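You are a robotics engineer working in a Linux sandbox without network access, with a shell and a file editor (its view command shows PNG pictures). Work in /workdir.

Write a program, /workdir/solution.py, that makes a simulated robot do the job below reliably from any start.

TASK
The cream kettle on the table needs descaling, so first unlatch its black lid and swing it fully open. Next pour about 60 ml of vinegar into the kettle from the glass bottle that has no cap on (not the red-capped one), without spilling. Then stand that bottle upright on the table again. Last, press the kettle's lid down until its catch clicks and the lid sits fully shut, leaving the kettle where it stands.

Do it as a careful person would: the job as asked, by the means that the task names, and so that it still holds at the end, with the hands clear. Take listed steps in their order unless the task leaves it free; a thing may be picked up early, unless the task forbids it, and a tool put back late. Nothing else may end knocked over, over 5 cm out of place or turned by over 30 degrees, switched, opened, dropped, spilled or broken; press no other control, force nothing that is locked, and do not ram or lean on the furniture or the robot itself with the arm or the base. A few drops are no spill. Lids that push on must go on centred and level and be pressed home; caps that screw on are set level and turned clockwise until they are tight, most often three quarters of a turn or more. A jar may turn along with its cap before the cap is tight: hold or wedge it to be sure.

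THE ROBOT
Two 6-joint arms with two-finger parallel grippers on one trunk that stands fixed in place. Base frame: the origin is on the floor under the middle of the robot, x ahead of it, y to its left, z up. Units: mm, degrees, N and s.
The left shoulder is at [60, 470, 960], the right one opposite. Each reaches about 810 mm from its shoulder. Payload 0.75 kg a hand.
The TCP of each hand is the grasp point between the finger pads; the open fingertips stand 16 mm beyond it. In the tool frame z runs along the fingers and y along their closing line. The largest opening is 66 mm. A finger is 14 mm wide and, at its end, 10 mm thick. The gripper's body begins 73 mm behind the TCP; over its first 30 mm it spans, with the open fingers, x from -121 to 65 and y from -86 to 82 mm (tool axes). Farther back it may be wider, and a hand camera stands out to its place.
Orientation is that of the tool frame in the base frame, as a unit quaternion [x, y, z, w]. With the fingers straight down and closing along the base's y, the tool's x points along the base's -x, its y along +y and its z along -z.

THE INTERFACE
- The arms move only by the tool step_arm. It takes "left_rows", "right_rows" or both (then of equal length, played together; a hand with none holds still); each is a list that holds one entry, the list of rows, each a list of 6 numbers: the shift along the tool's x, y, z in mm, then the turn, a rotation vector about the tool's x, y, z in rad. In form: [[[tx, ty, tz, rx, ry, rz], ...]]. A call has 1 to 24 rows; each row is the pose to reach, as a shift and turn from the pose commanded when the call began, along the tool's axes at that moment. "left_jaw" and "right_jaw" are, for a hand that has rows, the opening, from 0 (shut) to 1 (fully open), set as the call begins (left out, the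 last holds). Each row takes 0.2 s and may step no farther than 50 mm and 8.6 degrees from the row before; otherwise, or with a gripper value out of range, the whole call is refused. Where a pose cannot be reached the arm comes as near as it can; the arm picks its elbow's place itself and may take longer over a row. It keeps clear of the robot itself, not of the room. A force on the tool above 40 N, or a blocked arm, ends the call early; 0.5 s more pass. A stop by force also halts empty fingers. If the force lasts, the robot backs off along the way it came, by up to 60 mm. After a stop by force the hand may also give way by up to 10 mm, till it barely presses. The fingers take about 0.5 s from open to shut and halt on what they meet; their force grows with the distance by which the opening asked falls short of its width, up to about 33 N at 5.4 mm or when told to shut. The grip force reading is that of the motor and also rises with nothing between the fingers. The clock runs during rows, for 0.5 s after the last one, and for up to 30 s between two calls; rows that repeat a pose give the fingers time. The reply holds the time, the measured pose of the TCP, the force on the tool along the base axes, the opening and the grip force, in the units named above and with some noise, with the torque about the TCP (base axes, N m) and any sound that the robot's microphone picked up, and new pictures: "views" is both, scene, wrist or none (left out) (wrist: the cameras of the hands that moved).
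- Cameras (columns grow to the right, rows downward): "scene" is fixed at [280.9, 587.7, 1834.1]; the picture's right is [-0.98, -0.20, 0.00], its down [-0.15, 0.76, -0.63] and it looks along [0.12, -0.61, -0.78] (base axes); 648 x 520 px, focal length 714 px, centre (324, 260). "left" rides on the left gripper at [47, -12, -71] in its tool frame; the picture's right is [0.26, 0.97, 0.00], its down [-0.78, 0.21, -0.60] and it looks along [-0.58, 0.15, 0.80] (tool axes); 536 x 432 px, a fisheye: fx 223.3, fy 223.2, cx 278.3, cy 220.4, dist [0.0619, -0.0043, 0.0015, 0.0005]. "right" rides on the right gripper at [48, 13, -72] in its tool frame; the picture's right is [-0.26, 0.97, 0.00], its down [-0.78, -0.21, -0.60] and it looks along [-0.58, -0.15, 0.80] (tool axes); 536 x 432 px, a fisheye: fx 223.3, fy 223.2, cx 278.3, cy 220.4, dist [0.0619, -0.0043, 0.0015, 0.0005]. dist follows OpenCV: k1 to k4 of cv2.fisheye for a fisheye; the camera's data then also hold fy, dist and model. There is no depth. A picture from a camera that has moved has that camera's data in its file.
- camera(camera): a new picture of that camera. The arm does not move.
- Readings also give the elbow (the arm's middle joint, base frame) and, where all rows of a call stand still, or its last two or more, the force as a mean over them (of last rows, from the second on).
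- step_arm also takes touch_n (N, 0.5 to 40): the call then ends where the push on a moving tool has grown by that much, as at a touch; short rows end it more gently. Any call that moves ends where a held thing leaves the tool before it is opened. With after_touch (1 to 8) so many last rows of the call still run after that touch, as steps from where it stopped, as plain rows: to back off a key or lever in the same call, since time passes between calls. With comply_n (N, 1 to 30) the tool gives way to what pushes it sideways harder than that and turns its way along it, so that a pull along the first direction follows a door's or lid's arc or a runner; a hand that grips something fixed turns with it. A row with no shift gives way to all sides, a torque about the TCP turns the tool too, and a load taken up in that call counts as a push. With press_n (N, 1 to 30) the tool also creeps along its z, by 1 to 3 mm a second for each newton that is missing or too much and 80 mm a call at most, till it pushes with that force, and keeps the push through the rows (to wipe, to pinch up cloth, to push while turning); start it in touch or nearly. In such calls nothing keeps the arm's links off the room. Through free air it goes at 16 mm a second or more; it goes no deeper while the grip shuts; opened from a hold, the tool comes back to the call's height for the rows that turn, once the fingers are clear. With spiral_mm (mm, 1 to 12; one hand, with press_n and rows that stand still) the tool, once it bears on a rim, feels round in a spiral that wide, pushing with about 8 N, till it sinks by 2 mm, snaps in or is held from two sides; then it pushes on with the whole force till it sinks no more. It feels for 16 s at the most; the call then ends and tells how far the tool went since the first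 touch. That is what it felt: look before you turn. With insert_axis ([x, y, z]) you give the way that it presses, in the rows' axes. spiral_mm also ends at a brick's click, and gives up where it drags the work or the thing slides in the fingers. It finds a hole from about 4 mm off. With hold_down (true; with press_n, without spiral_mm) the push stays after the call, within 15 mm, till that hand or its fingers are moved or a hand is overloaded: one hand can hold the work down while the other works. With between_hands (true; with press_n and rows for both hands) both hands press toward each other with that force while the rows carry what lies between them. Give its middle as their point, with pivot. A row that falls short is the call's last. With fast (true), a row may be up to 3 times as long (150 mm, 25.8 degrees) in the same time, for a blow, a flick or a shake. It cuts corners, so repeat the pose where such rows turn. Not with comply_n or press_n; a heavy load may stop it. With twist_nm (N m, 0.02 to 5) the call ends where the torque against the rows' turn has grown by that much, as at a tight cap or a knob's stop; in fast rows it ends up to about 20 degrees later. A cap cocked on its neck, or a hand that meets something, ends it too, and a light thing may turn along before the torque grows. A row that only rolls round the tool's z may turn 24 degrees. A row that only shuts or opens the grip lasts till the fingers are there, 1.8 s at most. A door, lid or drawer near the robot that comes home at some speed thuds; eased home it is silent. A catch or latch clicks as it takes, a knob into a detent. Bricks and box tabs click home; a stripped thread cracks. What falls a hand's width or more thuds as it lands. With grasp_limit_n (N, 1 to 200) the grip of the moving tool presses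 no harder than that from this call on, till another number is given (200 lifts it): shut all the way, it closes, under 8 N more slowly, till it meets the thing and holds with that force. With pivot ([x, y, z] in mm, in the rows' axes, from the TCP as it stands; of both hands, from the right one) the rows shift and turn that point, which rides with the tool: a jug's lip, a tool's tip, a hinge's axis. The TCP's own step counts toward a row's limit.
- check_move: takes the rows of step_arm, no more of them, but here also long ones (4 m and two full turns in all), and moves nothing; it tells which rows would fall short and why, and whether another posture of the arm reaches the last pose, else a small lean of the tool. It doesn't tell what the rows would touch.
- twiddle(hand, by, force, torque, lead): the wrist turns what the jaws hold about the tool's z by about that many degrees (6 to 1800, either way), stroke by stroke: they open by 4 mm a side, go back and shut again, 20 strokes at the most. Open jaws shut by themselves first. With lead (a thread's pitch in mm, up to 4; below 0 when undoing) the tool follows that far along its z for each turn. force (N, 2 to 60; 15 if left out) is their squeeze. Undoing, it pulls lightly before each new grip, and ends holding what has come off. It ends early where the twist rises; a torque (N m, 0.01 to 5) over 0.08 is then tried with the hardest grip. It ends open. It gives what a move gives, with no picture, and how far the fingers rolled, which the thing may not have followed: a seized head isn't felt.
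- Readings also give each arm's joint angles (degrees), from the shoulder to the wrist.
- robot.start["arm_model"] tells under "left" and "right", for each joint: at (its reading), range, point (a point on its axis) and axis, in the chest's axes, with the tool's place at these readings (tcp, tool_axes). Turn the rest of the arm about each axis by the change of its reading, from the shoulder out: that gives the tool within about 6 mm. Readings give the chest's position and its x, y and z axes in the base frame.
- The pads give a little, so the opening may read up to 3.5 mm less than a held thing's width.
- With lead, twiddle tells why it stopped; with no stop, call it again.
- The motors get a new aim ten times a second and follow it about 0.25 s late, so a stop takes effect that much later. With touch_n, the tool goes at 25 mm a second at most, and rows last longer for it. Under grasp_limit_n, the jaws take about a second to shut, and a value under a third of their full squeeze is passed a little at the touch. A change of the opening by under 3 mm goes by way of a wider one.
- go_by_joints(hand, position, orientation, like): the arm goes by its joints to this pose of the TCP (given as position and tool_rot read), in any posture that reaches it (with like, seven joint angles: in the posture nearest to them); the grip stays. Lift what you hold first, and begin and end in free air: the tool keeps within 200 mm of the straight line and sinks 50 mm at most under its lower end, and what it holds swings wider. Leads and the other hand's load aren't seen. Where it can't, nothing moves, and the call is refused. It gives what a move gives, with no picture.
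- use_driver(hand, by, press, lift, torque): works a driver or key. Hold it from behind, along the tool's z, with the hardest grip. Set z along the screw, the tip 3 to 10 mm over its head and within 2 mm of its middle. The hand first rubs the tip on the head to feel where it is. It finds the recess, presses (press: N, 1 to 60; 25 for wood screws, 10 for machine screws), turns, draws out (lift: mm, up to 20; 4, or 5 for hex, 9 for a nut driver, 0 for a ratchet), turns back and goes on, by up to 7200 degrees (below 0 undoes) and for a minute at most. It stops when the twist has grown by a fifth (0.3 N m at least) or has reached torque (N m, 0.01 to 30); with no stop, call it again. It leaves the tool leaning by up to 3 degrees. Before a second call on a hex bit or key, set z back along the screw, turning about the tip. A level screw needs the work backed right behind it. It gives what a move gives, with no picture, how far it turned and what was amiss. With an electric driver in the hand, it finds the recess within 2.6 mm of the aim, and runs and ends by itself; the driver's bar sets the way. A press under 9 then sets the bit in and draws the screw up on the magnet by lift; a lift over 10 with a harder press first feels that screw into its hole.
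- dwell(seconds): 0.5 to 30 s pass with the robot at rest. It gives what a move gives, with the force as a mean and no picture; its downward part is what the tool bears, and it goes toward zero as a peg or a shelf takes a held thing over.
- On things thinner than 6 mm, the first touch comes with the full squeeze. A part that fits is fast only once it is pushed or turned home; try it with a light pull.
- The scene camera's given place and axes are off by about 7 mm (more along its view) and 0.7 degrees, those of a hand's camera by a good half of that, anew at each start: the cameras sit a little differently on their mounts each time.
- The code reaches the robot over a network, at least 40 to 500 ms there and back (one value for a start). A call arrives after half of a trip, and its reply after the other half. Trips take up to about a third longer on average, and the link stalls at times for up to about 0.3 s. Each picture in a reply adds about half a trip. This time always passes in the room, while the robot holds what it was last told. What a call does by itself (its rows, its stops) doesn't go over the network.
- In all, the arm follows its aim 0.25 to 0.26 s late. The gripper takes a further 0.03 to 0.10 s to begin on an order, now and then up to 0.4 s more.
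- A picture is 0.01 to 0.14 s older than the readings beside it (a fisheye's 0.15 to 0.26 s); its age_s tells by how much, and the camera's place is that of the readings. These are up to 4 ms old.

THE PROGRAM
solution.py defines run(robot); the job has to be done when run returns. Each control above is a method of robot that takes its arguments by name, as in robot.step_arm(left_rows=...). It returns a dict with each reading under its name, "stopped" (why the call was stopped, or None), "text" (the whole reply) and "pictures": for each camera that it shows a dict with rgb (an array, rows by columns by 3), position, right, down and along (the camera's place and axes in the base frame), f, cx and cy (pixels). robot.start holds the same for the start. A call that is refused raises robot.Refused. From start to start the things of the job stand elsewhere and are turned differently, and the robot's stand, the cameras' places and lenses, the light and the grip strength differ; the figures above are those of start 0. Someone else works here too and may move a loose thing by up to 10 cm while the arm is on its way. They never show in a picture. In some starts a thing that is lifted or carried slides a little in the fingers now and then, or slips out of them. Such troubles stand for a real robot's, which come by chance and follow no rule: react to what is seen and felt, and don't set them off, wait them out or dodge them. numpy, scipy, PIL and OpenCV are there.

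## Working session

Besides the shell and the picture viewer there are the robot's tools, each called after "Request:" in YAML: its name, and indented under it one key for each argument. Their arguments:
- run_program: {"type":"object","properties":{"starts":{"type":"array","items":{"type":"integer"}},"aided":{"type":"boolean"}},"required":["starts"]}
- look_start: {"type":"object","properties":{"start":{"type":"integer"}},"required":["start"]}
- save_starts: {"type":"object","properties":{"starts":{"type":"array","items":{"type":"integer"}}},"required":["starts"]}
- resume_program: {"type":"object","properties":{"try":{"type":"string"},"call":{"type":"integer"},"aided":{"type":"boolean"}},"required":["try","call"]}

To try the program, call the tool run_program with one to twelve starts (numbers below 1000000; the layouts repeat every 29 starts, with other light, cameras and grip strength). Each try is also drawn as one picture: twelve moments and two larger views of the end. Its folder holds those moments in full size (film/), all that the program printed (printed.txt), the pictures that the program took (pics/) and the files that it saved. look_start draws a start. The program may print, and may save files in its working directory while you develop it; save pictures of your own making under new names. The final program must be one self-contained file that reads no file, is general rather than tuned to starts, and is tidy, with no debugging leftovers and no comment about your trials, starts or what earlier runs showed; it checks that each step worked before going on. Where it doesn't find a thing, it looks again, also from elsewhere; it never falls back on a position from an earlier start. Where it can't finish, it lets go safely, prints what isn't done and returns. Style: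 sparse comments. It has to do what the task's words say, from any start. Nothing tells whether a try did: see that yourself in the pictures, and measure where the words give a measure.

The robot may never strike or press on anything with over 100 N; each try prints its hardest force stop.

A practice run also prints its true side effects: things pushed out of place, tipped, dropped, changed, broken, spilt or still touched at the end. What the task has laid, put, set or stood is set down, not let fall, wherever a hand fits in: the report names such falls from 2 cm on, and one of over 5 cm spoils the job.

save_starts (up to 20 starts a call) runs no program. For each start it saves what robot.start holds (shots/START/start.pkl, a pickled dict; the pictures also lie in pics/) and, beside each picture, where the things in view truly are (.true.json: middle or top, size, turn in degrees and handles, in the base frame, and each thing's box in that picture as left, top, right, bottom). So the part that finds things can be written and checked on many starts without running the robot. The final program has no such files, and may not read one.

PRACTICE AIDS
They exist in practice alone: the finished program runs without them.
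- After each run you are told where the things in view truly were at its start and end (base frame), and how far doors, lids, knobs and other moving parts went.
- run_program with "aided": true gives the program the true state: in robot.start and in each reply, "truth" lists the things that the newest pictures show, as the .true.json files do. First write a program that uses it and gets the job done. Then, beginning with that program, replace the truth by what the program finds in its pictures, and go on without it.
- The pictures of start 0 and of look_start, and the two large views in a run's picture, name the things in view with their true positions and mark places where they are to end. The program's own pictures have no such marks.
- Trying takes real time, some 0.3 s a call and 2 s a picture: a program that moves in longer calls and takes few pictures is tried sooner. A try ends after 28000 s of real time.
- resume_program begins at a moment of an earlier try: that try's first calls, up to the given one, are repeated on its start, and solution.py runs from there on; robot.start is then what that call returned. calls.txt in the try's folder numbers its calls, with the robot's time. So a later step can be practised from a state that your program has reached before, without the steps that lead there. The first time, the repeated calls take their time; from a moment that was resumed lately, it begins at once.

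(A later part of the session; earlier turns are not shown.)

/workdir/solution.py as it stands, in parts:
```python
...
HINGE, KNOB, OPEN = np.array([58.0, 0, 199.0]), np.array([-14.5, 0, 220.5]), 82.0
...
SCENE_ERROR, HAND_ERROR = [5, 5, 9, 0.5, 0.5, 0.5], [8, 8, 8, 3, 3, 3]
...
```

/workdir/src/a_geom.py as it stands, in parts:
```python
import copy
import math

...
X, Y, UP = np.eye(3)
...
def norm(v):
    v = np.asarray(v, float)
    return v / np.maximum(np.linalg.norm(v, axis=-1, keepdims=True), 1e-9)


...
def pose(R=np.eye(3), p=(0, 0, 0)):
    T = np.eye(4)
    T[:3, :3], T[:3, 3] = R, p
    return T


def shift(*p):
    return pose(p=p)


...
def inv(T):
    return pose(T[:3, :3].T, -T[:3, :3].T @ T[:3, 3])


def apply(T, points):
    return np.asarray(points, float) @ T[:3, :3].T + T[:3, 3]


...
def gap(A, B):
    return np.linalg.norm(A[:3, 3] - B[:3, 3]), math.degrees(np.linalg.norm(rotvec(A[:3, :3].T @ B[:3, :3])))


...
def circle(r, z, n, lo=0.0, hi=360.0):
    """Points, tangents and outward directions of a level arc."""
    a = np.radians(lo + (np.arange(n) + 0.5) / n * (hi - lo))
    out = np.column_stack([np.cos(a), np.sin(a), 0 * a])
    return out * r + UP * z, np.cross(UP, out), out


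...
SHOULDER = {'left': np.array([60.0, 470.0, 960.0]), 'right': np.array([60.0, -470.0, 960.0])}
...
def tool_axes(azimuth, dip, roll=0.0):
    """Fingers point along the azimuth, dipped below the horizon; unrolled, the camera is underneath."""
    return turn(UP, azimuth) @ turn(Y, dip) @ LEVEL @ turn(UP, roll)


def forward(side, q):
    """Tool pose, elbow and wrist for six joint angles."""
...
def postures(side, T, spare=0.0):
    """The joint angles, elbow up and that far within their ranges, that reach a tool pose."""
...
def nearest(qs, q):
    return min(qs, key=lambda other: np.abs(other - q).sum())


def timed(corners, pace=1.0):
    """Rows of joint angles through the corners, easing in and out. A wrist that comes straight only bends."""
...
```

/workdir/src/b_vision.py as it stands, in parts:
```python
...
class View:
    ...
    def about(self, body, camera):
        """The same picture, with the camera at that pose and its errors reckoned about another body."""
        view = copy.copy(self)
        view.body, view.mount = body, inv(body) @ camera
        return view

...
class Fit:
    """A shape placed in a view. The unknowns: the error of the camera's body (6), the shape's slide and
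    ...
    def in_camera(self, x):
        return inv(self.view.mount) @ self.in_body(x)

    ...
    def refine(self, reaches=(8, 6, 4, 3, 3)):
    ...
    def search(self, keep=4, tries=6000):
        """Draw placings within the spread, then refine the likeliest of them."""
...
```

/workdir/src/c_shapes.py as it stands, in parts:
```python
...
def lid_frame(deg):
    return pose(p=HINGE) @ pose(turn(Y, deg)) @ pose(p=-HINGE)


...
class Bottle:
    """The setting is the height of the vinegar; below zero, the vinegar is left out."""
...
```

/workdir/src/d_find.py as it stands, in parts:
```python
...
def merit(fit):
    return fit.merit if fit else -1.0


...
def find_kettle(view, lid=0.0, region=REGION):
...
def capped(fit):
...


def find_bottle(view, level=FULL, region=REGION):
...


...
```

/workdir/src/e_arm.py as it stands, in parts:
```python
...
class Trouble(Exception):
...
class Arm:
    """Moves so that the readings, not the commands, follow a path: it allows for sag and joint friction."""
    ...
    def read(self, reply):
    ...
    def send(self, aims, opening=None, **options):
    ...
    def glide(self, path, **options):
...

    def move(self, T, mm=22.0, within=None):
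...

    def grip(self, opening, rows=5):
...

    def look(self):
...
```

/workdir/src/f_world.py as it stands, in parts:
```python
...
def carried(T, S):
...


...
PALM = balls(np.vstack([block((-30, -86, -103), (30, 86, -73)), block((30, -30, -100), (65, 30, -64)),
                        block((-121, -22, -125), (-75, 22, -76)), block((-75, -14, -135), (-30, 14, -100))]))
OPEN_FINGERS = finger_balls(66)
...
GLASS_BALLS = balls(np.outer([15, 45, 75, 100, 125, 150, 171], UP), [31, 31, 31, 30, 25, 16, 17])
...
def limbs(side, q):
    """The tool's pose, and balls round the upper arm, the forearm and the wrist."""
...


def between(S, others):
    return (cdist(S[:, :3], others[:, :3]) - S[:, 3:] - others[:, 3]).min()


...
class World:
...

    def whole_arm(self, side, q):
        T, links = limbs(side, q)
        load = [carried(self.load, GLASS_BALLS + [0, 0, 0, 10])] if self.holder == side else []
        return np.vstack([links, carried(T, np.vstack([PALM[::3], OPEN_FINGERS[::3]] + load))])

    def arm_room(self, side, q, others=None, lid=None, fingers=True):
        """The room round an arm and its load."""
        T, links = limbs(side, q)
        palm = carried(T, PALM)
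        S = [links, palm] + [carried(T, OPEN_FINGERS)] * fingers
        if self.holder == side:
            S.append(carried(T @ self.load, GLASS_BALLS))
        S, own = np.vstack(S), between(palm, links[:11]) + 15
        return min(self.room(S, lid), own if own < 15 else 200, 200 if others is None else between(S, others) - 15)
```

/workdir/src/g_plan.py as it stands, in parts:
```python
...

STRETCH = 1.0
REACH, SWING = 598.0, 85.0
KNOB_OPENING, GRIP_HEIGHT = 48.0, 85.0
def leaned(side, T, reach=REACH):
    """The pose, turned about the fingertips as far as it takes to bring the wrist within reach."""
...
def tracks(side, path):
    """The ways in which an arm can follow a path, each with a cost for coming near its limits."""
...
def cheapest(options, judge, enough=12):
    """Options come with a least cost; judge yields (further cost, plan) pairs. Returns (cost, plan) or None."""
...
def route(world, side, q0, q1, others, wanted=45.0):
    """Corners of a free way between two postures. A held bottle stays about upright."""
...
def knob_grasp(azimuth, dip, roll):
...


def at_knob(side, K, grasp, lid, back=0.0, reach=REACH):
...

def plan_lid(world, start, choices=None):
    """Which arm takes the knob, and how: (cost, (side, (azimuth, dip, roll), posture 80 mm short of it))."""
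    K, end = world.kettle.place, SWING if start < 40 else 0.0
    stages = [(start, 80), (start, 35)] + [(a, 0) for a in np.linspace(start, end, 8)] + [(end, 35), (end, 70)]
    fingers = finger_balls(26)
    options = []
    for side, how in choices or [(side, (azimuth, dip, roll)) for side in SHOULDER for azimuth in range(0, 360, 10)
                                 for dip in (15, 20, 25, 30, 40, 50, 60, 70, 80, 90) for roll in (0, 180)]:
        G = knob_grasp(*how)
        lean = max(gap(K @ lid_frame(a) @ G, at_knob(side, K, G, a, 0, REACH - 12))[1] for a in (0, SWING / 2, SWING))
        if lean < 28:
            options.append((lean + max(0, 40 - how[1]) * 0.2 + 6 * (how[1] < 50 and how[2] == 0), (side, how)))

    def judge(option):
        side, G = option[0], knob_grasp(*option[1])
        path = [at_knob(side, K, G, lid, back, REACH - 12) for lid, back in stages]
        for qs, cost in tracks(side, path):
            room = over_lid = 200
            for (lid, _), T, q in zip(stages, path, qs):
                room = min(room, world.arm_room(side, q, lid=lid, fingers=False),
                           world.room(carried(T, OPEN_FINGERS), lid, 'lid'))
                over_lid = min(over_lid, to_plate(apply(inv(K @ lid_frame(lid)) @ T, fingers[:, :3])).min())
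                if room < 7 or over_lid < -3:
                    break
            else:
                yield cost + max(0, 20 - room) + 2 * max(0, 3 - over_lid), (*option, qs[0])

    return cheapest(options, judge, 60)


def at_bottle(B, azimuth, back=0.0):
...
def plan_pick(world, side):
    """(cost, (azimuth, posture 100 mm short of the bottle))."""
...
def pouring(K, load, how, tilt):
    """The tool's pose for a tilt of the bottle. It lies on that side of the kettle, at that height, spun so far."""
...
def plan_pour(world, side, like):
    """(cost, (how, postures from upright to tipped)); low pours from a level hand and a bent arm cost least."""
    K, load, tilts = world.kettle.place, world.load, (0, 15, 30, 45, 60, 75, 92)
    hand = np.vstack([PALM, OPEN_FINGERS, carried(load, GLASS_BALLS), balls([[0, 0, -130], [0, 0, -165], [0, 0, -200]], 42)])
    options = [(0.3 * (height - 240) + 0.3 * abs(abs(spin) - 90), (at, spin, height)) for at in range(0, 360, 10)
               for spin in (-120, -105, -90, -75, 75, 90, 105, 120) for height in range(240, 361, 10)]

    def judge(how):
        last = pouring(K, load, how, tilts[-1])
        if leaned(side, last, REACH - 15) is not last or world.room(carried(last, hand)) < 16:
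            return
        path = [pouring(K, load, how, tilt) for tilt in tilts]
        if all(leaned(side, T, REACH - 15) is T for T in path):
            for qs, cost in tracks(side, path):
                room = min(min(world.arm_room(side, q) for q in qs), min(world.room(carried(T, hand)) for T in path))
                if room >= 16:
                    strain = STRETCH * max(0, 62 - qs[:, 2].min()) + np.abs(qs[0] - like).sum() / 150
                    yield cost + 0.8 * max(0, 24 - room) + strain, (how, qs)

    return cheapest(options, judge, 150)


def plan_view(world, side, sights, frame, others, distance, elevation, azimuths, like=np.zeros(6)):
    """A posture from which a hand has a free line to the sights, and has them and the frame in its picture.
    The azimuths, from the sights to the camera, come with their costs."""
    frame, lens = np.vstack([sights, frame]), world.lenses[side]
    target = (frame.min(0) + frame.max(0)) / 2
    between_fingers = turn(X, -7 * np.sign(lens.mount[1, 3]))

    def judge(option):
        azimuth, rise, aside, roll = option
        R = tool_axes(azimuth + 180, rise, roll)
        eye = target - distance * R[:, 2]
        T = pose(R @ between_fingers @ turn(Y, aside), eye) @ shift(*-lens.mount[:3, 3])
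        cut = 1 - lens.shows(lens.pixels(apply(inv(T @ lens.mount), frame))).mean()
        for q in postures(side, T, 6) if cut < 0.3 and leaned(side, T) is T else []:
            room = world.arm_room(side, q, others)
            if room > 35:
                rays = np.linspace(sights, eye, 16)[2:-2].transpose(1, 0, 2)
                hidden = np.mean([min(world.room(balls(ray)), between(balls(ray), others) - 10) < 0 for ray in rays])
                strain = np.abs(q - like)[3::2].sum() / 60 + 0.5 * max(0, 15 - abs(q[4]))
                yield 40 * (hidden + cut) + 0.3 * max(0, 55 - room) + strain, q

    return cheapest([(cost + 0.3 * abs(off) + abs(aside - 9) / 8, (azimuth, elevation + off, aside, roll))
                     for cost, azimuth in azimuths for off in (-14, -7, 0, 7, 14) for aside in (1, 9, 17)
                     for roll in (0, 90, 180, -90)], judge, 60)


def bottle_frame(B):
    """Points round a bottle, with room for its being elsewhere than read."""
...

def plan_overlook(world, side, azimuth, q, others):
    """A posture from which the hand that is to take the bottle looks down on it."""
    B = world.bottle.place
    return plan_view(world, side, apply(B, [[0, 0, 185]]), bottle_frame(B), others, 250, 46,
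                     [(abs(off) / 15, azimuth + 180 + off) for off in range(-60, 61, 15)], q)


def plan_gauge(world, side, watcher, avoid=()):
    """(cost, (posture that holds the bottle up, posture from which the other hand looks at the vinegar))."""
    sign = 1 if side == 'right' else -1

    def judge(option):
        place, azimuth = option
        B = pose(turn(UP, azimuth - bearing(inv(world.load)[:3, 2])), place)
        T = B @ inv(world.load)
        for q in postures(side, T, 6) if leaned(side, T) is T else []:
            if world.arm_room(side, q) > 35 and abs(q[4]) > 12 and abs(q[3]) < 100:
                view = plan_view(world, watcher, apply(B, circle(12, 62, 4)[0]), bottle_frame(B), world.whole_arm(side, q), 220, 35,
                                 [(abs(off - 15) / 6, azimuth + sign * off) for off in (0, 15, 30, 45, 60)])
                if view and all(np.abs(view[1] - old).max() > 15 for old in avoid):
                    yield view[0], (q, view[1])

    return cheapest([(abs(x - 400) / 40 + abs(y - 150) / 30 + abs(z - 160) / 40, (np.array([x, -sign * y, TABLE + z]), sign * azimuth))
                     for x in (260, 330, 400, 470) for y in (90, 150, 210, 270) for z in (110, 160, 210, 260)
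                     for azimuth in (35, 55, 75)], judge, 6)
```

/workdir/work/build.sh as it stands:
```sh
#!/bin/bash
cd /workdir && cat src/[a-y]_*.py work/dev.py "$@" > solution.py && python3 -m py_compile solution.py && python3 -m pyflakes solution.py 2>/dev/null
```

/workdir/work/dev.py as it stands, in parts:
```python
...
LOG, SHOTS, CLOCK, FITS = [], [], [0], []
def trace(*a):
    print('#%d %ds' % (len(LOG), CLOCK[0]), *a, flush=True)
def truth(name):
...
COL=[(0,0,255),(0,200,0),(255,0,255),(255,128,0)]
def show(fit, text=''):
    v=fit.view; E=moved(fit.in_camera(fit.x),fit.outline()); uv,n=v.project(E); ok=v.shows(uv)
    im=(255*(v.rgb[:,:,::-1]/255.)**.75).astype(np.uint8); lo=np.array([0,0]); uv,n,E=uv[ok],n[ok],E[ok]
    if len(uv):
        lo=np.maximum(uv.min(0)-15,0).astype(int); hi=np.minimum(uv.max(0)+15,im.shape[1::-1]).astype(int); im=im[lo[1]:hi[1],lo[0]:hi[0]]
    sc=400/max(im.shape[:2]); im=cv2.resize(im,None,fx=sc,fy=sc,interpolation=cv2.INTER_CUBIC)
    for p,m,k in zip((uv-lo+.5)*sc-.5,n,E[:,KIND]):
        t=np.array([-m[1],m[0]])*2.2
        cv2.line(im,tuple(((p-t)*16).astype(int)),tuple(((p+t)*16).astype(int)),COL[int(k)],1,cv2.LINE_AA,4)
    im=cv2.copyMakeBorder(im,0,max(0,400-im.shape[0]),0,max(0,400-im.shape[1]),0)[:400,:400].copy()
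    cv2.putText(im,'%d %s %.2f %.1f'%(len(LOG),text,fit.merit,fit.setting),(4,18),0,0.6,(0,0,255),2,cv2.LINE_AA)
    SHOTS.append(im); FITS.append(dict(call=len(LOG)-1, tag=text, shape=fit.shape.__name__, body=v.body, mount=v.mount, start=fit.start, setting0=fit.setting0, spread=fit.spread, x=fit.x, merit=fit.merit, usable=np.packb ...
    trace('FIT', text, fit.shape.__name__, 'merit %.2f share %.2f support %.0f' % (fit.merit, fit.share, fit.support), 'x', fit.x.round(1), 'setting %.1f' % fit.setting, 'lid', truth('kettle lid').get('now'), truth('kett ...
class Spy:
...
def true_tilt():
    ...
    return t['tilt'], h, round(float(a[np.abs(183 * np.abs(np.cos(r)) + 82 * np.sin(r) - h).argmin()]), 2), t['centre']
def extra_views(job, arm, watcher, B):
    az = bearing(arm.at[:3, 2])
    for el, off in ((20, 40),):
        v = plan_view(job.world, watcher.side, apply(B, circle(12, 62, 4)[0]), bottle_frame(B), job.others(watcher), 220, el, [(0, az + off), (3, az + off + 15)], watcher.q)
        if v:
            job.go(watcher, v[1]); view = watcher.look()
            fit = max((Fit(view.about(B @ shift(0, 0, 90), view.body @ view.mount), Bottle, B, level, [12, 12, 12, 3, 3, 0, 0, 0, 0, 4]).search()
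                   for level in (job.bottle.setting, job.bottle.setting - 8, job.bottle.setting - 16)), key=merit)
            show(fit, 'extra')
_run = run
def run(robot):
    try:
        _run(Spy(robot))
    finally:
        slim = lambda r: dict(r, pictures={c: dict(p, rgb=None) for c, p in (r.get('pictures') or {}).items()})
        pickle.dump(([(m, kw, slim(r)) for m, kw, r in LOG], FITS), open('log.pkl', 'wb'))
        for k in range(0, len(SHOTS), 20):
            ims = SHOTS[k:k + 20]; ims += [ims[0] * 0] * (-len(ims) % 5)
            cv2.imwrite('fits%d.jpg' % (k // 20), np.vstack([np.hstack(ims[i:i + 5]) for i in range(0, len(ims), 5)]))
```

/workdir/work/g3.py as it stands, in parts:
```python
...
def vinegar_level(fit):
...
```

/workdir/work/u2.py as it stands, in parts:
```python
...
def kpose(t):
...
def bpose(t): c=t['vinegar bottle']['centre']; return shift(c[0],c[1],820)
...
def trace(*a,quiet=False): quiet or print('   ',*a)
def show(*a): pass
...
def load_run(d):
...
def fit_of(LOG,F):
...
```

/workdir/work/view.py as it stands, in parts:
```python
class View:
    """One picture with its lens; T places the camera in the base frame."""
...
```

```bash
cd /workdir/src; python3 - <<'E'
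s=open('g_plan.py').read()
s=s.replace("STRETCH = 1.0\n","").replace("STRETCH * max(0, 62","max(0, 62").replace("return cheapest(options, judge, 150)","return cheapest(options, judge, 80)")
s=s.replace('''def plan_gauge(world, side, watcher, avoid=()):''','''def plan_watch(world, side, watcher, how, qs, avoid):
    """A posture from which the other hand sees the bottle and the kettle together all through a pour."""
    K = world.kettle.place
    upright, tipped = (pouring(K, world.load, how, tilt) @ world.load for tilt in (0, 77))
    sights = np.vstack([apply(tipped, np.outer([20, 110, 140, 165, 183], UP)), apply(K, [[0, 0, 215]])])
    frame = np.vstack([bottle_frame(upright)[6::2], bottle_frame(tipped)[6:],
                       apply(K, circle(60, 190, 6)[0]), apply(K @ lid_frame(OPEN), [KNOB, [-40, 0, 197]])])
    return plan_view(world, watcher, sights, frame, np.vstack([world.whole_arm(side, q) for q in qs[::2]]), 310, 28,
                     [(0, azimuth) for azimuth in range(0, 360, 15)], avoid)


def plan_gauge(world, side, watcher, avoid):''')
s=s.replace("distance, elevation, azimuths, like=np.zeros(6)):","distance, elevation, azimuths, avoid, like=np.zeros(6)):")
s=s.replace('''    The azimuths, from the sights to the camera, come with their costs."""''','''    The azimuths, from the sights to the camera, come with their costs; avoid lists hand places that saw badly."""''')
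s=s.replace('''                yield 40 * (hidden + cut) + 0.3 * max(0, 55 - room) + strain, q''','''                tried = sum(np.linalg.norm(T[:3, 3] - place) < 80 for place in avoid)
                yield 40 * (hidden + cut) + 0.3 * max(0, 55 - room) + strain + 12 * tried, q''')
s=s.replace("def plan_overlook(world, side, azimuth, q, others):","def plan_overlook(world, side, azimuth, q, others, avoid):")
s=s.replace("for off in range(-60, 61, 15)], q)","for off in range(-60, 61, 15)], avoid, q)")
a=s.index("                view = plan_view(world, watcher, apply(B, circle(12, 62"); b=s.index("                    yield view[0], (q, view[1])")
s=s[:a]+'''                view = plan_view(world, watcher, apply(B, circle(12, 62, 4)[0]), bottle_frame(B), world.whole_arm(side, q),
                                 220, 35, [(abs(off - 15) / 6, azimuth + sign * off) for off in range(0, 61, 15)], avoid)
                if view:
'''+s[b:]
open('g_plan.py','w').write(s)
E
cat > h_job.py <<'E'


# ---- The job ----

WANTED_ML, ML_PER_MM = 60.0, math.pi * Bottle.bore ** 2 / 1000
ML_PER_DEGREE, BRIM_TILT = 13.0, 81.0
NEAR = np.array([4, 4, 4, 1.5, 1.5, 1.5, 0, 0, 0])


def need(plan, what):
    if not plan:
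        raise Trouble('cannot reach ' + what)
    return plan


class Job:
    def __init__(self, robot):
        self.robot, self.arms = robot, {side: Arm(robot, side) for side in SHOULDER}
        self.world = World({side: arm.lens for side, arm in self.arms.items()})
        self.kettle, self.bottle = self.world.kettle, self.world.bottle
        self.located = self.opened = self.gauged = self.shut = self.parked = self.upset = False
        self.standing, self.full, self.poured, self.pours, self.tilt = True, None, 0.0, 0, None
        self.pour_plan = self.gauge_plan = self.aimed = self.busy = self.stood = self.unladen = None
        self.way_back, self.poor_views = [], []

    def other(self, arm):
        return self.arms['left' if arm.side == 'right' else 'right']

    def others(self, arm):
        return self.world.whole_arm(self.other(arm).side, self.other(arm).q)

    def go(self, arm, q, **options):
        for last_try in (False, True):
            try:
                if options or np.abs(q - arm.q).max() > 2:
                    arm.run(timed(route(self.world, arm.side, arm.q, q, self.others(arm))), **options)
                return
            except Astray:
                if last_try:
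                    raise

    def park(self):
        for arm in sorted(self.arms.values(), key=lambda arm: -arm.at[2, 3]):
            if arm.side != self.world.holder:
                self.go(arm, arm.home)

    # Looking

    def scene(self):
        return View(self.robot.camera(camera='scene')['pictures']['scene'])

    def views(self):
        """Pictures of the table, from more and more places."""
        yield self.scene()
        for x, y, z, azimuth, dip in ((300, 330, 1240, 35, 65), (330, 130, 1220, 50, 55), (200, 200, 1220, 10, 55)):
            for arm in self.arms.values():
                sign = 1 if arm.side == 'left' else -1
                if not self.world.holder or arm.side != self.world.holder and y > 300:
                    self.go(arm, postures(arm.side, pose(tool_axes(-sign * azimuth, dip), [x, sign * y, z]))[0])
                    yield arm.look()
                    self.go(arm, arm.home)
            yield self.scene()

    def locate(self):
        missing = [self.kettle] + [self.bottle] * (not self.world.holder)
        for view in self.views():
            for thing in missing[:]:
                if thing is self.kettle:
                    fit = find_kettle(view, thing.setting)
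                    if merit(fit) < SURE or self.busy:
                        fit = max(fit, find_kettle(view, OPEN - thing.setting), key=merit)
                else:
                    fit = find_bottle(view, thing.setting)
                show(fit, 'locate')
                if merit(fit) > SURE:
                    thing.place, thing.setting = fit.place, fit.setting0
                    missing.remove(thing)
            if not missing:
                self.located, self.standing, self.busy = True, not self.world.holder, None
                return self.park()
        raise Trouble('cannot find the ' + missing[0].shape.name)

    def unseen(self, arm, what):
        self.poor_views.append(arm.at[:3, 3])
        self.pour_plan = self.gauge_plan = None
        return Trouble('the %s hand cannot see the %s' % (arm.side, what))

    def sight(self, arm, thing):
        """The first look from a new posture. The thing may have been moved since it was last seen."""
        view, is_kettle = arm.look(), thing is self.kettle
        fit = Fit(view, thing.shape, thing.place, thing.setting, HAND_ERROR + [14, 14, 3 * is_kettle, 0]).search()
        show(fit, 'sight')
        if fit.merit < SURE:
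            find = find_kettle if is_kettle else find_bottle
            fit = max(fit, find(view, thing.setting, thing.place[:2, 3] + [[-135], [135]]), key=merit)
            show(fit, 'wide')
        if is_kettle:
            other = Fit(view, Kettle, fit.place, OPEN - thing.setting, fit.spread, [*fit.x[:6], 0, 0, 0, 0])
            fit = max(fit, other.refine(), key=merit)
        if fit.merit < LIKELY:
            raise self.unseen(arm, thing.shape.name)
        thing.place, thing.seen = fit.place, view.body @ fit.held
        if abs(fit.setting - thing.setting) > 40:
            thing.setting = OPEN - thing.setting
            raise Trouble('the lid is not as it was left')
        return fit

    def track(self, arm, thing, slack=1.0, play=0.0, needed=True):
        """Look again at a thing that this hand has just seen."""
        view = arm.look()
        fit = Fit(view, thing.shape, thing.seen, thing.setting, [*NEAR * slack, play]).search()
        show(fit, 'track')
        if fit.merit > LEAST:
            thing.seen, thing.setting = view.body @ fit.held, fit.setting
        elif needed:
            raise Trouble('lost sight of the ' + thing.shape.name)
        return fit

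    def close_in(self, arm, thing, target, stops):
        """Approach along the fingers, looking at each stop; target gives the pose so far short of the thing."""
        self.busy = arm
        for back in stops:
            arm.move(target(back), 10 if back < 30 else 20, within=1.5 if back < 30 else 3)
            self.track(arm, thing)
        if gap(arm.at, target(0))[0] > 2:
            arm.move(target(0), 8, within=2)

    def back_off(self, arm, opening, mm):
        arm.grip(opening)
        for step in (35, mm - 35):
            arm.move(leaned(arm.side, arm.at @ shift(0, 0, -step)), 12)
        self.busy = None

    # The lid

    def take_knob(self):
        """Returns the arm, and its pose as a function of the lid's angle."""
        for _ in range(4):
            cost, (side, how, q) = need(plan_lid(self.world, self.kettle.setting, self.poor_views), 'the knob')
            trace('lid plan', cost, side, how)
            arm, before = self.arms[side], self.kettle.place
            self.go(self.other(arm), self.other(arm).home)
            self.go(arm, q, opening=KNOB_OPENING)
            self.sight(arm, self.kettle)
            plan = plan_lid(self.world, self.kettle.setting, self.poor_views, [(side, how)])
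            if plan and plan[0] < cost + 8 and gap(before, self.kettle.place)[0] < 45:
                break
        else:
            raise Trouble('no steady way to the knob')

        def on_knob(lid, back=0.0):
            return at_knob(side, self.kettle.seen, knob_grasp(*how), lid, back)

        self.close_in(arm, self.kettle, lambda back: on_knob(self.kettle.setting, back), (45, 22, 0))
        arm.grip(0)
        if not 17 < arm.opening < 28:
            raise Trouble('missed the knob')
        self.track(arm, self.kettle, needed=False)
        return arm, on_knob

    def swing(self, arm, on_knob, end):
        angles = np.linspace(self.kettle.setting, end, math.ceil(abs(end - self.kettle.setting) / 6.1) + 1)
        for i, (a, b) in enumerate(zip(angles, angles[1:])):
            arm.glide([on_knob(lid) for lid in np.linspace(a, b, 4)[1:]])
            self.kettle.setting = float(np.clip(self.kettle.setting + b - a, 0, OPEN))
            if arm.opening < 12:
                raise Trouble('the knob slipped')
            if i % 2 and i < len(angles) - 2:
                self.track(arm, self.kettle, play=3, needed=False)
        self.kettle.setting = min(end, OPEN)

    def let_go_of_knob(self, arm):
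        """Returns the lid's angle as seen afterwards."""
        self.back_off(arm, KNOB_OPENING, 70)
        view = arm.look()
        fit = max((Fit(view, Kettle, self.kettle.seen, lid, [*NEAR, 4]).search() for lid in (0.0, OPEN)), key=merit)
        show(fit, 'after')
        if fit.merit < LEAST:
            raise Trouble('cannot see the lid')
        self.kettle.setting = fit.setting0
        return fit.setting

    def open_lid(self):
        arm, on_knob = self.take_knob()
        self.swing(arm, on_knob, SWING)
        arm.heard = ''
        if self.let_go_of_knob(arm) < OPEN - 8 or 'click' in arm.heard:
            raise Trouble('the lid did not stay open')
        self.opened = True
        self.park()

    def shut_lid(self):
        arm, on_knob = self.take_knob()
        arm.heard, was_open = '', self.kettle.setting > 40
        self.swing(arm, on_knob, 0.0)
        rest, deepest = arm.aim, 10 if was_open else 6
        with contextlib.suppress(Overload):
            for depth in range(1, deepest + 1):
                clicked = 'click' in arm.heard
                arm.send([shift(0, 0, -3 * depth) @ rest] * 2)
                trace('press', depth, arm.at[:3, 3].round(1), arm.force)
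                if clicked and depth >= 3:
                    break
            arm.send([rest] * 2)
        if self.let_go_of_knob(arm) > 3 or was_open and 'click' not in arm.heard:
            raise Trouble('the catch did not take')
        self.shut = True

    # The bottle

    def take_bottle(self):
        world, bottle = self.world, self.bottle
        for _ in range(4):
            side = 'right' if plan_pick(world, 'right') else 'left'
            arm, before = self.arms[side], bottle.place
            azimuth, q = need(plan_pick(world, side), 'the bottle')[1]
            above = plan_overlook(world, side, azimuth, q, self.others(arm), self.poor_views)
            self.go(arm, need(above, 'a view of the bottle')[1], opening=66)
            if capped(self.sight(arm, bottle)):
                raise Trouble('that bottle has a cap on')
            if gap(before, bottle.place)[0] < 45:
                break
        azimuth, q = need(plan_pick(world, side), 'the bottle')[1]
        self.go(arm, q)
        self.track(arm, bottle, slack=1.7)
        self.close_in(arm, bottle, lambda back: at_bottle(bottle.seen, azimuth, back), (60, 30, 0))
        arm.grip(0)
        if not 52 < arm.opening < 62:
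            raise Trouble('missed the bottle')
        self.track(arm, bottle, needed=False)
        world.load, world.holder = inv(arm.at) @ bottle.seen, side
        self.stood, self.unladen = bottle.seen, (arm.trim.copy(), arm.q)
        self.pour_plan = self.gauge_plan = self.aimed = self.busy = None
        self.standing = False
        arm.trim += [0, -0.6, 0, 0, -0.3, 0]
        arm.move(shift(0, 0, 70) @ arm.at, 8)
        self.slid(arm)

    def slid(self, arm):
        """See whether the bottle has slid in the fingers, and allow for it."""
        if not 50 < arm.opening < 62:
            raise Trouble('the bottle is not in the fingers')
        view, was = arm.look(), self.world.load
        for _ in range(3):
            fit = Fit(view, Bottle, view.body @ self.world.load, -1, [6, 1, 4, 1, 5, 1, 0, 0, 0, 0]).search()
            mm, deg = gap(*(T @ shift(0, 0, GRIP_HEIGHT) for T in (fit.held, self.world.load)))
            show(fit, 'load')
            trace('slid', round(mm, 1), round(deg, 1))
            if fit.merit < LIKELY or mm < 3.5 and deg < 2:
                break
            self.world.load, self.gauge_plan = fit.held, None
        return self.world.load is not was

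    def gauge(self):
        """Hold the bottle upright before the other hand's camera, and read how much has left it."""
        world, arm = self.world, self.arms[self.world.holder]
        watcher = self.other(arm)
        for _ in range(3):
            self.gauge_plan = self.gauge_plan or plan_gauge(world, arm.side, watcher.side, self.poor_views)
            holding, watching = need(self.gauge_plan, 'a view of the vinegar')[1]
            self.go(arm, holding)
            if not self.slid(arm):
                break
        self.go(watcher, watching)
        view, B = watcher.look(), arm.at @ world.load
        view = view.about(B @ shift(0, 0, 90), view.body @ view.mount)
        fit = Fit(view, Bottle, B, -1, [12, 12, 12, 3, 3, 0, 0, 0, 0, 0]).search()
        level = vinegar_level(fit)
        show(fit, 'gauge', level)
        if fit.merit < SURE or level is None or level > self.bottle.setting + 6:
            raise self.unseen(watcher, 'vinegar')
        self.full, self.bottle.setting, self.gauged = self.full or level, level, True
        self.poured = (self.full - level) * ML_PER_MM
        trace('GAUGED %.1f mm, %.1f ml after tilt' % (level, self.poured), self.tilt)

    def take_aim(self, arm, watcher):
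        """The other hand sees the bottle and the kettle together, which tells where the kettle is for this arm."""
        view, K, B = watcher.look(), self.kettle.place, arm.at @ self.world.load
        kettle = Fit(view, Kettle, self.kettle.seen, OPEN, [*NEAR, 0]).search()
        expected = K @ inv(self.aimed) @ B
        view = view.about(expected @ shift(0, 0, 120), K @ inv(kettle.in_camera(kettle.x)))
        bottle = Fit(view, Bottle, expected, -1, [9, 9, 9, 2.5, 2.5, 0, 0, 0, 0, 0]).search()
        show(kettle, 'aim')
        show(bottle, 'aim')
        if min(kettle.merit, bottle.merit) < LIKELY:
            raise self.unseen(watcher, 'bottle over the kettle')
        trace('AIM tilt', round(math.degrees(math.acos(min(1, (inv(K) @ view.body @ bottle.held)[2, 2]))), 1), 'true', true_tilt())
        return B @ inv(view.body @ bottle.held) @ K

    def get_ready_to_pour(self, arm, watcher):
        """Post the other hand and see that the kettle is where the plan has it."""
        world, kettle = self.world, self.kettle
        for _ in range(4):
            if not self.pour_plan:
                how, qs = need(plan_pour(world, arm.side, arm.q), 'the kettle with the bottle')[1]
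                watch = plan_watch(world, arm.side, watcher.side, how, qs, self.poor_views)
                self.pour_plan, self.aimed = (how, qs[0], need(watch, 'a view of the kettle')[1], kettle.place), None
                trace('pour plan', how, qs[0].round(), watch[0])
            how, q, watching, planned = self.pour_plan
            self.go(watcher, watching)
            place, seen = kettle.place, kettle.seen
            self.sight(watcher, kettle)
            if self.aimed is not None and gap(seen, kettle.seen)[0] < 7:
                kettle.place = place
                return how, q
            self.aimed = None
            if gap(planned, kettle.place)[0] < 20:
                return how, q
            self.pour_plan = None
        raise Trouble('the kettle does not stay put')

    def pour(self):
        """Tip the bottle a little farther than last time, and let it run till it stops."""
        world, arm = self.world, self.arms[self.world.holder]
        watcher = self.other(arm)
        how, q = self.get_ready_to_pour(arm, watcher)
        fresh = self.aimed is None
        if fresh:
            self.aimed, self.tilt = self.kettle.place, BRIM_TILT + self.poured / ML_PER_DEGREE

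        def tip(start, end, step):
            tilts = np.linspace(start, end, math.ceil(abs(end - start) / step) + 1)[1:]
            arm.glide([pouring(self.aimed, world.load, how, tilt) for tilt in tilts])
            self.way_back.append(arm.q)

        def aim():
            fresh_now = self.slid(arm) or fresh
            seen = self.take_aim(arm, watcher)
            mm, deg = gap(*(T @ shift(0, 0, 200) for T in (seen, self.aimed)))
            trace('aim moves', round(mm, 1), round(deg, 1))
            if fresh_now or mm > 15:
                self.aimed = seen

        self.go(arm, q)
        aim()
        arm.move(pouring(self.aimed, world.load, how, 0), 10)
        self.way_back = [arm.q]
        tip(0, 30, 5)
        tip(30, 55, 5)
        if fresh:
            aim()
        tip(55, 72, 3)
        tip(72, 77, 2)
        aim()
        tip(76, 77, 1)
        lacking = WANTED_ML - 1 - self.poured
        self.tilt += min(lacking - 1, max(18, 0.65 * lacking)) / ML_PER_DEGREE
        self.gauged, self.pours = False, self.pours + 1
        tip(77, self.tilt, 0.5)
        trace('POURING', round(self.tilt, 2), 'read', round(math.degrees(math.acos((inv(self.aimed) @ arm.at @ world.load)[2, 2])), 2), 'true', true_tilt())
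        self.robot.dwell(seconds=5)
        tip(self.tilt, 74, 2)
        tip(74, 0, 5)
        self.way_back = []

    def stand_bottle(self):
        world, arm = self.world, self.arms[self.world.holder]
        trim, q = self.unladen
        self.park()
        self.slid(arm)
        above = postures(arm.side, shift(0, 0, 60) @ self.stood @ inv(world.load))
        self.go(arm, nearest(need(above, 'the place of the bottle'), q))
        self.slid(arm)
        down = self.stood @ inv(world.load)
        arm.move(shift(0, 0, 14) @ down, 10, within=2)
        arm.move(down, 3)
        for share in (0.5, 1.0):
            arm.trim += share * (trim - arm.trim)
            arm.glide([shift(0, 0, -1.5) @ down], learn=0)
        for depth in (4, 7, 10):
            if arm.at[2, 3] > down[2, 3] + 1:
                arm.glide([shift(0, 0, -depth) @ down], learn=0)
        trace('set down', (arm.at - down)[:3, 3].round(1), truth('vinegar bottle'))
        self.bottle.seen, self.busy, world.holder = arm.at @ world.load, arm, None
        self.back_off(arm, 66, 90)
        self.track(arm, self.bottle)
        self.standing = True
        self.park()

    # The whole

    def enough(self):
        return self.gauged and self.poured > WANTED_ML - 5

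    def recover(self):
        """Right the bottle or let go, and clear the view."""
        world, way, self.way_back = self.world, self.way_back[::-1], []
        self.located, self.aimed = False, None
        if world.holder and self.arms[world.holder].opening < 45:
            self.busy, world.holder = self.arms[world.holder], None
        elif way:
            arm = self.arms[world.holder]
            start = np.abs(np.array(way) - arm.q).max(1).argmin()
            arm.run(timed([arm.q] + way[start + 1:] + way[-1:], 0.6))
        self.kettle.setting = OPEN * (self.kettle.setting > 75)
        if self.busy:
            arm, self.busy = self.busy, None
            self.back_off(arm, 66, 80)
        self.park()
        self.upset = False

    def leave(self):
        self.park()
        self.parked = True

    def next_step(self):
        if self.upset:
            return self.recover
        if self.shut or self.pours >= 9 and not self.enough():
            return None
        if not self.located:
            return self.locate
        if self.enough():
            return self.stand_bottle if self.world.holder else self.shut_lid
        if self.kettle.setting < 40:
            return self.stand_bottle if self.world.holder else self.open_lid
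        if not self.world.holder:
            return self.take_bottle
        return self.pour if self.gauged else self.gauge

    def last_step(self):
        if self.upset:
            return self.recover
        return self.stand_bottle if self.world.holder else None if self.parked else self.leave

    def work(self, choose, patience):
        while patience and choose():
            try:
                trace('STEP', choose().__name__)
                choose()()
            except Trouble as trouble:
                print('Trouble:', trouble)
                self.upset, patience = True, patience - 1

    def undone(self):
        checks = {'opening the lid': self.opened or self.pours, 'pouring (%.0f ml measured)' % self.poured: self.enough(),
                  'standing the bottle': self.standing, 'shutting the lid': self.shut, 'clearing the hands': self.parked}
        return [what for what, done in checks.items() if not done]


def run(robot):
    job = Job(robot)
    job.work(job.next_step, 8)
    job.work(job.last_step, 4)
    undone = job.undone()
    print('Not done: ' + ', '.join(undone) if undone else 'Done; poured about %.0f ml.' % job.poured)
E
python3 - <<'E'
s=open('a_geom.py').read(); s=s.replace("import copy\n","import contextlib\nimport copy\n"); open('a_geom.py','w').write(s)
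s=open('g_plan.py').read()
s=s.replace("def plan_lid(world, start, choices=None):","def plan_lid(world, start, avoid, choices=None):")
s=s.replace("""        for qs, cost in tracks(side, path):
            room = over_lid = 200""","""        tried = sum(np.linalg.norm(path[0][:3, 3] - place) < 30 for place in avoid)
        for qs, cost in tracks(side, path):
            room = over_lid = 200""")
s=s.replace("yield cost + max(0, 20 - room) + 2 * max(0, 3 - over_lid), (*option, qs[0])","yield cost + max(0, 20 - room) + 2 * max(0, 3 - over_lid) + 12 * tried, (*option, qs[0])")
open('g_plan.py','w').write(s)
s=open('h_job.py').read()
s=s.replace("if merit(fit) < SURE or self.busy:","if merit(fit) < SURE or self.troubled:").replace("self.located, self.standing, self.busy = True, not self.world.holder, None","self.located, self.standing = True, not self.world.holder")
s=s.replace("if merit(fit) < SURE or self.troubled:","if merit(fit) < SURE or thing.seen[0, 3] < 1000:")
open('h_job.py','w').write(s)
s=open('../work/dev.py').read()
s=s.replace("def trace(*a):\n    print(","def trace(*a, quiet=False):\n    quiet or print(")
s=s.replace("def show(fit, text=''):\n    v=fit.view;","def show(fit, text='', level=None):\n    if not fit: return\n    if level: fit=copy.copy(fit); fit.setting0=level\n    v=fit.view;")
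a=s.index('def extra_views'); b=s.index('_run = run'); s=s[:a]+s[b:]
s=s.replace("""    try:
        _run(Spy(robot))
""","""    try:
        robot = Spy(robot); _run(robot)
        v = View(robot.camera(camera='scene')['pictures']['scene']); f = find_bottle(v, 56); show(f, 'final'); f and trace('FINAL scene level', round(f.setting, 1), round(f.merit, 2))
""")
open('../work/dev.py','w').write(s)
E
cd ..; work/build.sh; cd work; cat > t_plan2.py <<'E'
from u2 import *
home=np.array([0,-19.2,90.9,0,108.9,0.])
class R:
    def __init__(s,st): s.start=st
for i in (range(29) if len(sys.argv)<2 else map(int,sys.argv[1:])):
    s,t=start(i); J=Job(R(s)); W=J.world; W.kettle.place=kpose(t); W.bottle.place=bpose(t); t0=time.time()
    W.kettle.setting=82; c=plan_pick(W,'right'); az,q=c[1]
    o=plan_overlook(W,'right',az,q,W.whole_arm('left',home),[]); 
    r0=[len(timed(route(W,'right',a,b,W.whole_arm('left',home)))) for a,b in ((home,o[1]),(o[1],q))]
    load=inv(at_bottle(np.eye(4),az)); W.holder,W.load='right',load
    g=plan_gauge(W,'right','left',[]); t1=time.time(); gr,gl=g[1]
    how,qs=plan_pour(W,'right',gr)[1]; wc,w=plan_watch(W,'right','left',how,qs,[]); t2=time.time(); out=[]
    for side,a,b,o in (('left',home,gl,gr),('left',gl,w,gr),('right',gr,qs[0],w),('right',qs[0],gr,w),('left',w,gl,gr),('left',gl,home,gr),('left',w,home,qs[0])):
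        try: out.append(len(timed(route(W,side,a,b,W.whole_arm('left' if side=='right' else 'right',o)))))
        except Trouble: out.append(None)
    print(i,round(c[0]),r0,round(g[0]),gr.round(),gl.round(),how,qs[0].round(),round(wc),out,'t',round(t1-t0),round(t2-t1),round(time.time()-t2),flush=True)
E
python3 t_plan2.py 2>&1 | sed 's/\. / /g; s/  */ /g'; sed -i '/^def vinegar_level/,/^ims=/{/^ims=/!d}' g3.py; python3 - <<'E'
from u2 import *
for run in ['012_start1','012_start2','012_start3','012_start10']:
    LOG,FITS=load_run(run)
    for F in FITS:
        if F['tag'] in ('gauge',):
            f=fit_of(LOG,F); g=Fit(f.view,Bottle,f.start,-1,np.r_[f.spread[:9],0]).search(); print(run,round(f.setting,1),vinegar_level(g))
E
```

```text
0 1 [11, 21] 46 [ 25 1 121 -76 -51 57.] [-50 16 70 140 -53 -38.] (10, 90, 350) [ 50 23 64 -68 34 70.] 21 [28, 35, 19, 19, 35, 28, 11] t 4 3 1
1 1 [13, 23] 44 [ 25 1 121 -76 -51 57.] [-39 39 34 -54 73 -34.] (280, -90, 350) [ 71 25 61 49 21 -50.] 17 [19, 21, 26, 28, 19, 19, 15] t 5 4 2
2 5 [11, 24] 46 [ 25 1 121 -76 -51 57.] [-51 22 54 -30 66 132.] (220, 105, 250) [ 71 12 100 -95 50 111.] 20 [21, 23, 20, 21, 23, 21, 20] t 5 5 1
3 1 [11, 26] 42 [ 25 1 121 -76 -51 57.] [-40 33 45 -50 64 -32.] (180, 90, 260) [ 58 25 79 -95 27 101.] 22 [18, 16, 17, 17, 16, 18, 25] t 4 2 1
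4 3 [10, 22] 47 [ 25 1 121 -76 -51 57.] [-59 17 62 -13 55 108.] (100, -90, 260) [ 64 4 109 -56 -22 50.] 29 [21, 19, 14, 14, 19, 20, 13] t 6 4 1
5 1 [15, 25] 48 [ 25 1 121 -76 -51 57.] [-51 30 40 -24 71 28.] (290, -105, 340) [ 80 21 69 -60 20 62.] 17 [18, 19, 23, 28, 19, 18, 15] t 6 5 2
6 5 [11, 24] 49 [ 25 1 121 -76 -51 57.] [-50 25 50 -30 61 33.] (260, -105, 320) [ 81 28 62 -69 29 72.] 17 [18, 20, 28, 28, 20, 17, 15] t 7 5 3
7 1 [11, 23] 47 [ 25 1 121 -76 -51 57.] [-58 28 39 -9 68 6.] (30, 105, 340) [ 56 3 94 -83 40 90.] 21 [19, 13, 18, 18, 13, 19, 18] t 4 6 1
8 1 [12, 23] 47 [ 25 1 121 -76 -51 57.] [-59 17 62 -13 55 108.] (250, -120, 310) [ 78 15 85 -86 30 91.] 24 [20, 31, 26, 26, 31, 20, 16] t 7 4 2
9 1 [11, 24] 45 [ 25 1 121 -76 -51 57.] [-39 41 32 -54 74 -35.] (100, -90, 260) [ 67 15 95 -72 -25 66.] 22 [20, 20, 15, 15, 19, 20, 13] t 5 5 2
10 5 [12, 25] 47 [ 25 -4 115 95 49 -110.] [ -45 19 61 -46 50 -123.] (180, -90, 260) [ 84 37 59 98 -52 -91.] 38 [20, 15, 28, 30, 15, 20, 14] t 5 2 2
11 1 [11, 21] 45 [ 25 1 121 -76 -51 57.] [-46 17 70 -42 42 -42.] (30, -90, 340) [ 50 19 72 71 28 -73.] 24 [16, 15, 28, 28, 15, 16, 18] t 4 4 2
12 1 [12, 23] 48 [ 25 1 121 -76 -51 57.] [-60 17 60 -13 56 108.] (260, -105, 320) [ 77 24 69 -67 20 69.] 25 [20, 31, 27, 30, 31, 20, 16] t 7 4 3
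13 1 [11, 24] 47 [ 25 1 121 -76 -51 57.] [-60 16 62 -12 55 107.] (270, -90, 340) [ 64 15 78 72 23 -74.] 16 [20, 21, 29, 30, 21, 20, 15] t 5 5 2
14 3 [21, 31] 42 [ 25 1 121 -76 -51 57.] [-39 40 32 -54 75 -35.] (100, -90, 260) [ 59 20 86 -84 -34 76.] 22 [19, 19, 13, 12, 17, 19, 13] t 4 4 1
15 1 [11, 21] 47 [ 25 1 121 -76 -51 57.] [-51 22 54 -30 65 131.] (10, 90, 350) [ 47 23 64 -55 22 56.] 21 [21, 25, 19, 19, 25, 21, 11] t 4 3 1
16 1 [10, 23] 44 [ 25 1 121 -76 -51 57.] [-39 41 32 -54 74 -35.] (270, -90, 340) [ 74 9 86 -104 -20 101.] 17 [20, 14, 18, 18, 14, 20, 13] t 7 5 2
17 1 [11, 22] 43 [ 25 1 121 -76 -51 57.] [-39 41 30 -53 75 -36.] (230, 105, 240) [ 48 22 88 -121 17 125.] 22 [20, 20, 17, 17, 20, 20, 20] t 5 6 1
18 8 [33, 13] 45 [ 25 1 121 -76 -51 57.] [-51 22 53 -30 67 131.] (270, 105, 240) [ 67 -1 120 -93 63 117.] 21 [21, 15, 22, 23, 15, 21, 13] t 5 3 1
19 1 [11, 24] 44 [ 25 1 121 -76 -51 57.] [-50 20 57 -30 65 133.] (100, -90, 260) [ 55 19 88 -82 -32 74.] 23 [22, 34, 12, 11, 34, 22, 15] t 5 5 1
20 1 [11, 24] 42 [ 25 1 121 -76 -51 57.] [-40 34 44 -50 64 -33.] (180, 120, 240) [ 36 36 64 86 43 -94.] 22 [18, 17, 31, 30, 17, 18, 26] t 5 2 2
21 1 [13, 26] 42 [ 25 1 121 -76 -51 57.] [-40 33 44 -50 65 -33.] (130, -105, 240) [ 64 -3 122 -70 -41 57.] 15 [18, 25, 14, 14, 25, 18, 26] t 6 6 1
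22 8 [33, 18] 48 [ 25 1 121 -76 -51 57.] [-59 11 76 -19 40 114.] (340, 90, 340) [ 67 11 84 -81 76 93.] 22 [19, 23, 23, 23, 23, 19, 15] t 7 5 2
23 1 [14, 26] 47 [ 25 1 121 -76 -51 57.] [-59 17 61 -13 55 108.] (80, 90, 350) [ 48 24 63 -36 17 37.] 21 [20, 22, 20, 20, 22, 20, 11] t 7 4 1
24 1 [12, 24] 46 [ 25 1 121 -76 -51 57.] [-39 39 35 -54 73 -33.] (330, 90, 340) [ 57 24 64 -59 23 61.] 21 [19, 18, 19, 20, 17, 19, 13] t 5 4 1
25 1 [14, 20] 48 [ 25 1 121 -76 -51 57.] [-59 11 77 -19 39 114.] (250, 105, 240) [ 73 7 110 -93 61 115.] 21 [20, 16, 21, 21, 16, 20, 16] t 6 4 2
26 1 [11, 24] 46 [ 25 1 121 -76 -51 57.] [-49 17 68 140 -55 -38.] (330, 90, 340) [ 50 19 72 -72 30 75.] 21 [28, 35, 18, 18, 35, 28, 11] t 6 4 1
27 1 [11, 24] 46 [ 25 1 121 -76 -51 57.] [-51 22 55 -30 66 132.] (180, -90, 260) [ 63 23 81 -74 -15 71.] 17 [21, 34, 15, 14, 34, 21, 15] t 5 3 1
28 9 [29, 13] 49 [ 25 1 121 -76 -51 57.] [-60 18 61 -12 55 107.] (100, -90, 260) [ 62 7 105 -69 -29 61.] 23 [21, 19, 13, 13, 19, 20, 13] t 6 6 1
    level steps 0.068 0.009 1.0
012_start1 80.6 80.64619940154562
    level steps 0.098 0.006 0.8
012_start2 80.5 81.07828660666716
    level steps 0.067 0.025 0.67
012_start2 66.5 66.29147126285332
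    level steps 0.067 0.014 0.8
012_start2 57.6 57.630120644287736
    level steps 0.076 0.006 0.8
012_start2 51.6 52.01904672123349
    level steps 0.108 0.01 0.2
012_start3 79.9 82.84441689506276
    level steps 0.118 0.008 0.27
012_start3 75.7 78.80547692502813
    level steps 0.103 0.007 0.27
012_start3 67.1 67.09344383220233
    level steps 0.102 0.014 0.27
012_start3 60.4 59.1104676751133
    level steps 0.095 0.025 0.0
012_start10 81.2 83.9834834455533
```

```bash
cd /workdir/src; python3 - <<'E'
s=open('f_world.py').read()
a=s.index("    def whole_arm("); b=s.index("    def arm_room(")
s=s[:a]+'''    def whole_arm(self, side, q):
        load = [carried(forward(side, q)[0] @ self.load, GLASS_BALLS + [0, 0, 0, 10])] if self.holder == side else []
        return np.vstack([bare_arm(side, q)] + load)

'''+s[b:]
s=s.replace('''def between(''','''def bare_arm(side, q):
    T, links = limbs(side, q)
    return np.vstack([links, carried(T, PALM[::3]), carried(T, OPEN_FINGERS[::3])])


def between(''')
open('f_world.py','w').write(s)
s=open('g_plan.py').read()
s=s.replace("world.whole_arm(","bare_arm(")
open('g_plan.py','w').write(s)
E
cd ..; work/build.sh; cd work;  python3 t_plan2.py 0 1 2 3 4 10 17 2>&1 | sed 's/\. / /g; s/  */ /g'
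```

```text
0 1 [11, 21] 2 [ 25 1 121 -76 -51 57.] [-54 20 58 -21 57 127.] (10, 90, 350) [ 50 23 64 -68 34 70.] 1 [21, 25, 19, 19, 25, 21, 11] t 4 6 2
1 1 [13, 23] 4 [ 25 1 121 -76 -51 57.] [-39 39 34 -54 73 -34.] (280, -90, 350) [ 71 25 61 49 21 -50.] 4 [19, 21, 26, 28, 19, 19, 15] t 5 5 2
2 5 [11, 24] 2 [ 25 1 121 -76 -51 57.] [-53 20 58 -22 58 127.] (220, 105, 250) [ 71 12 100 -95 50 111.] 2 [21, 22, 20, 21, 22, 21, 12] t 2 4 1
3 1 [11, 26] 2 [ 25 1 121 -76 -51 57.] [-40 33 45 -50 64 -32.] (180, 90, 260) [ 58 25 79 -95 27 101.] 5 [18, 15, 17, 17, 15, 18, 15] t 1 1 1
4 3 [10, 22] 7 [ 25 1 121 -76 -51 57.] [-59 17 62 -13 55 108.] (100, -90, 260) [ 64 4 109 -56 -22 50.] 3 [21, 14, 14, 14, 14, 20, 10] t 4 5 1
10 5 [12, 25] 7 [ 25 -4 115 95 49 -110.] [ -45 19 61 -46 50 -123.] (180, -90, 260) [ 84 37 59 98 -52 -91.] 3 [20, 15, 28, 30, 15, 20, 15] t 4 2 2
17 1 [11, 22] 1 [ 25 1 121 -76 -51 57.] [-39 41 30 -53 75 -36.] (230, 105, 240) [ 48 22 88 -121 17 125.] 2 [20, 20, 17, 17, 20, 20, 20] t 2 7 1
```

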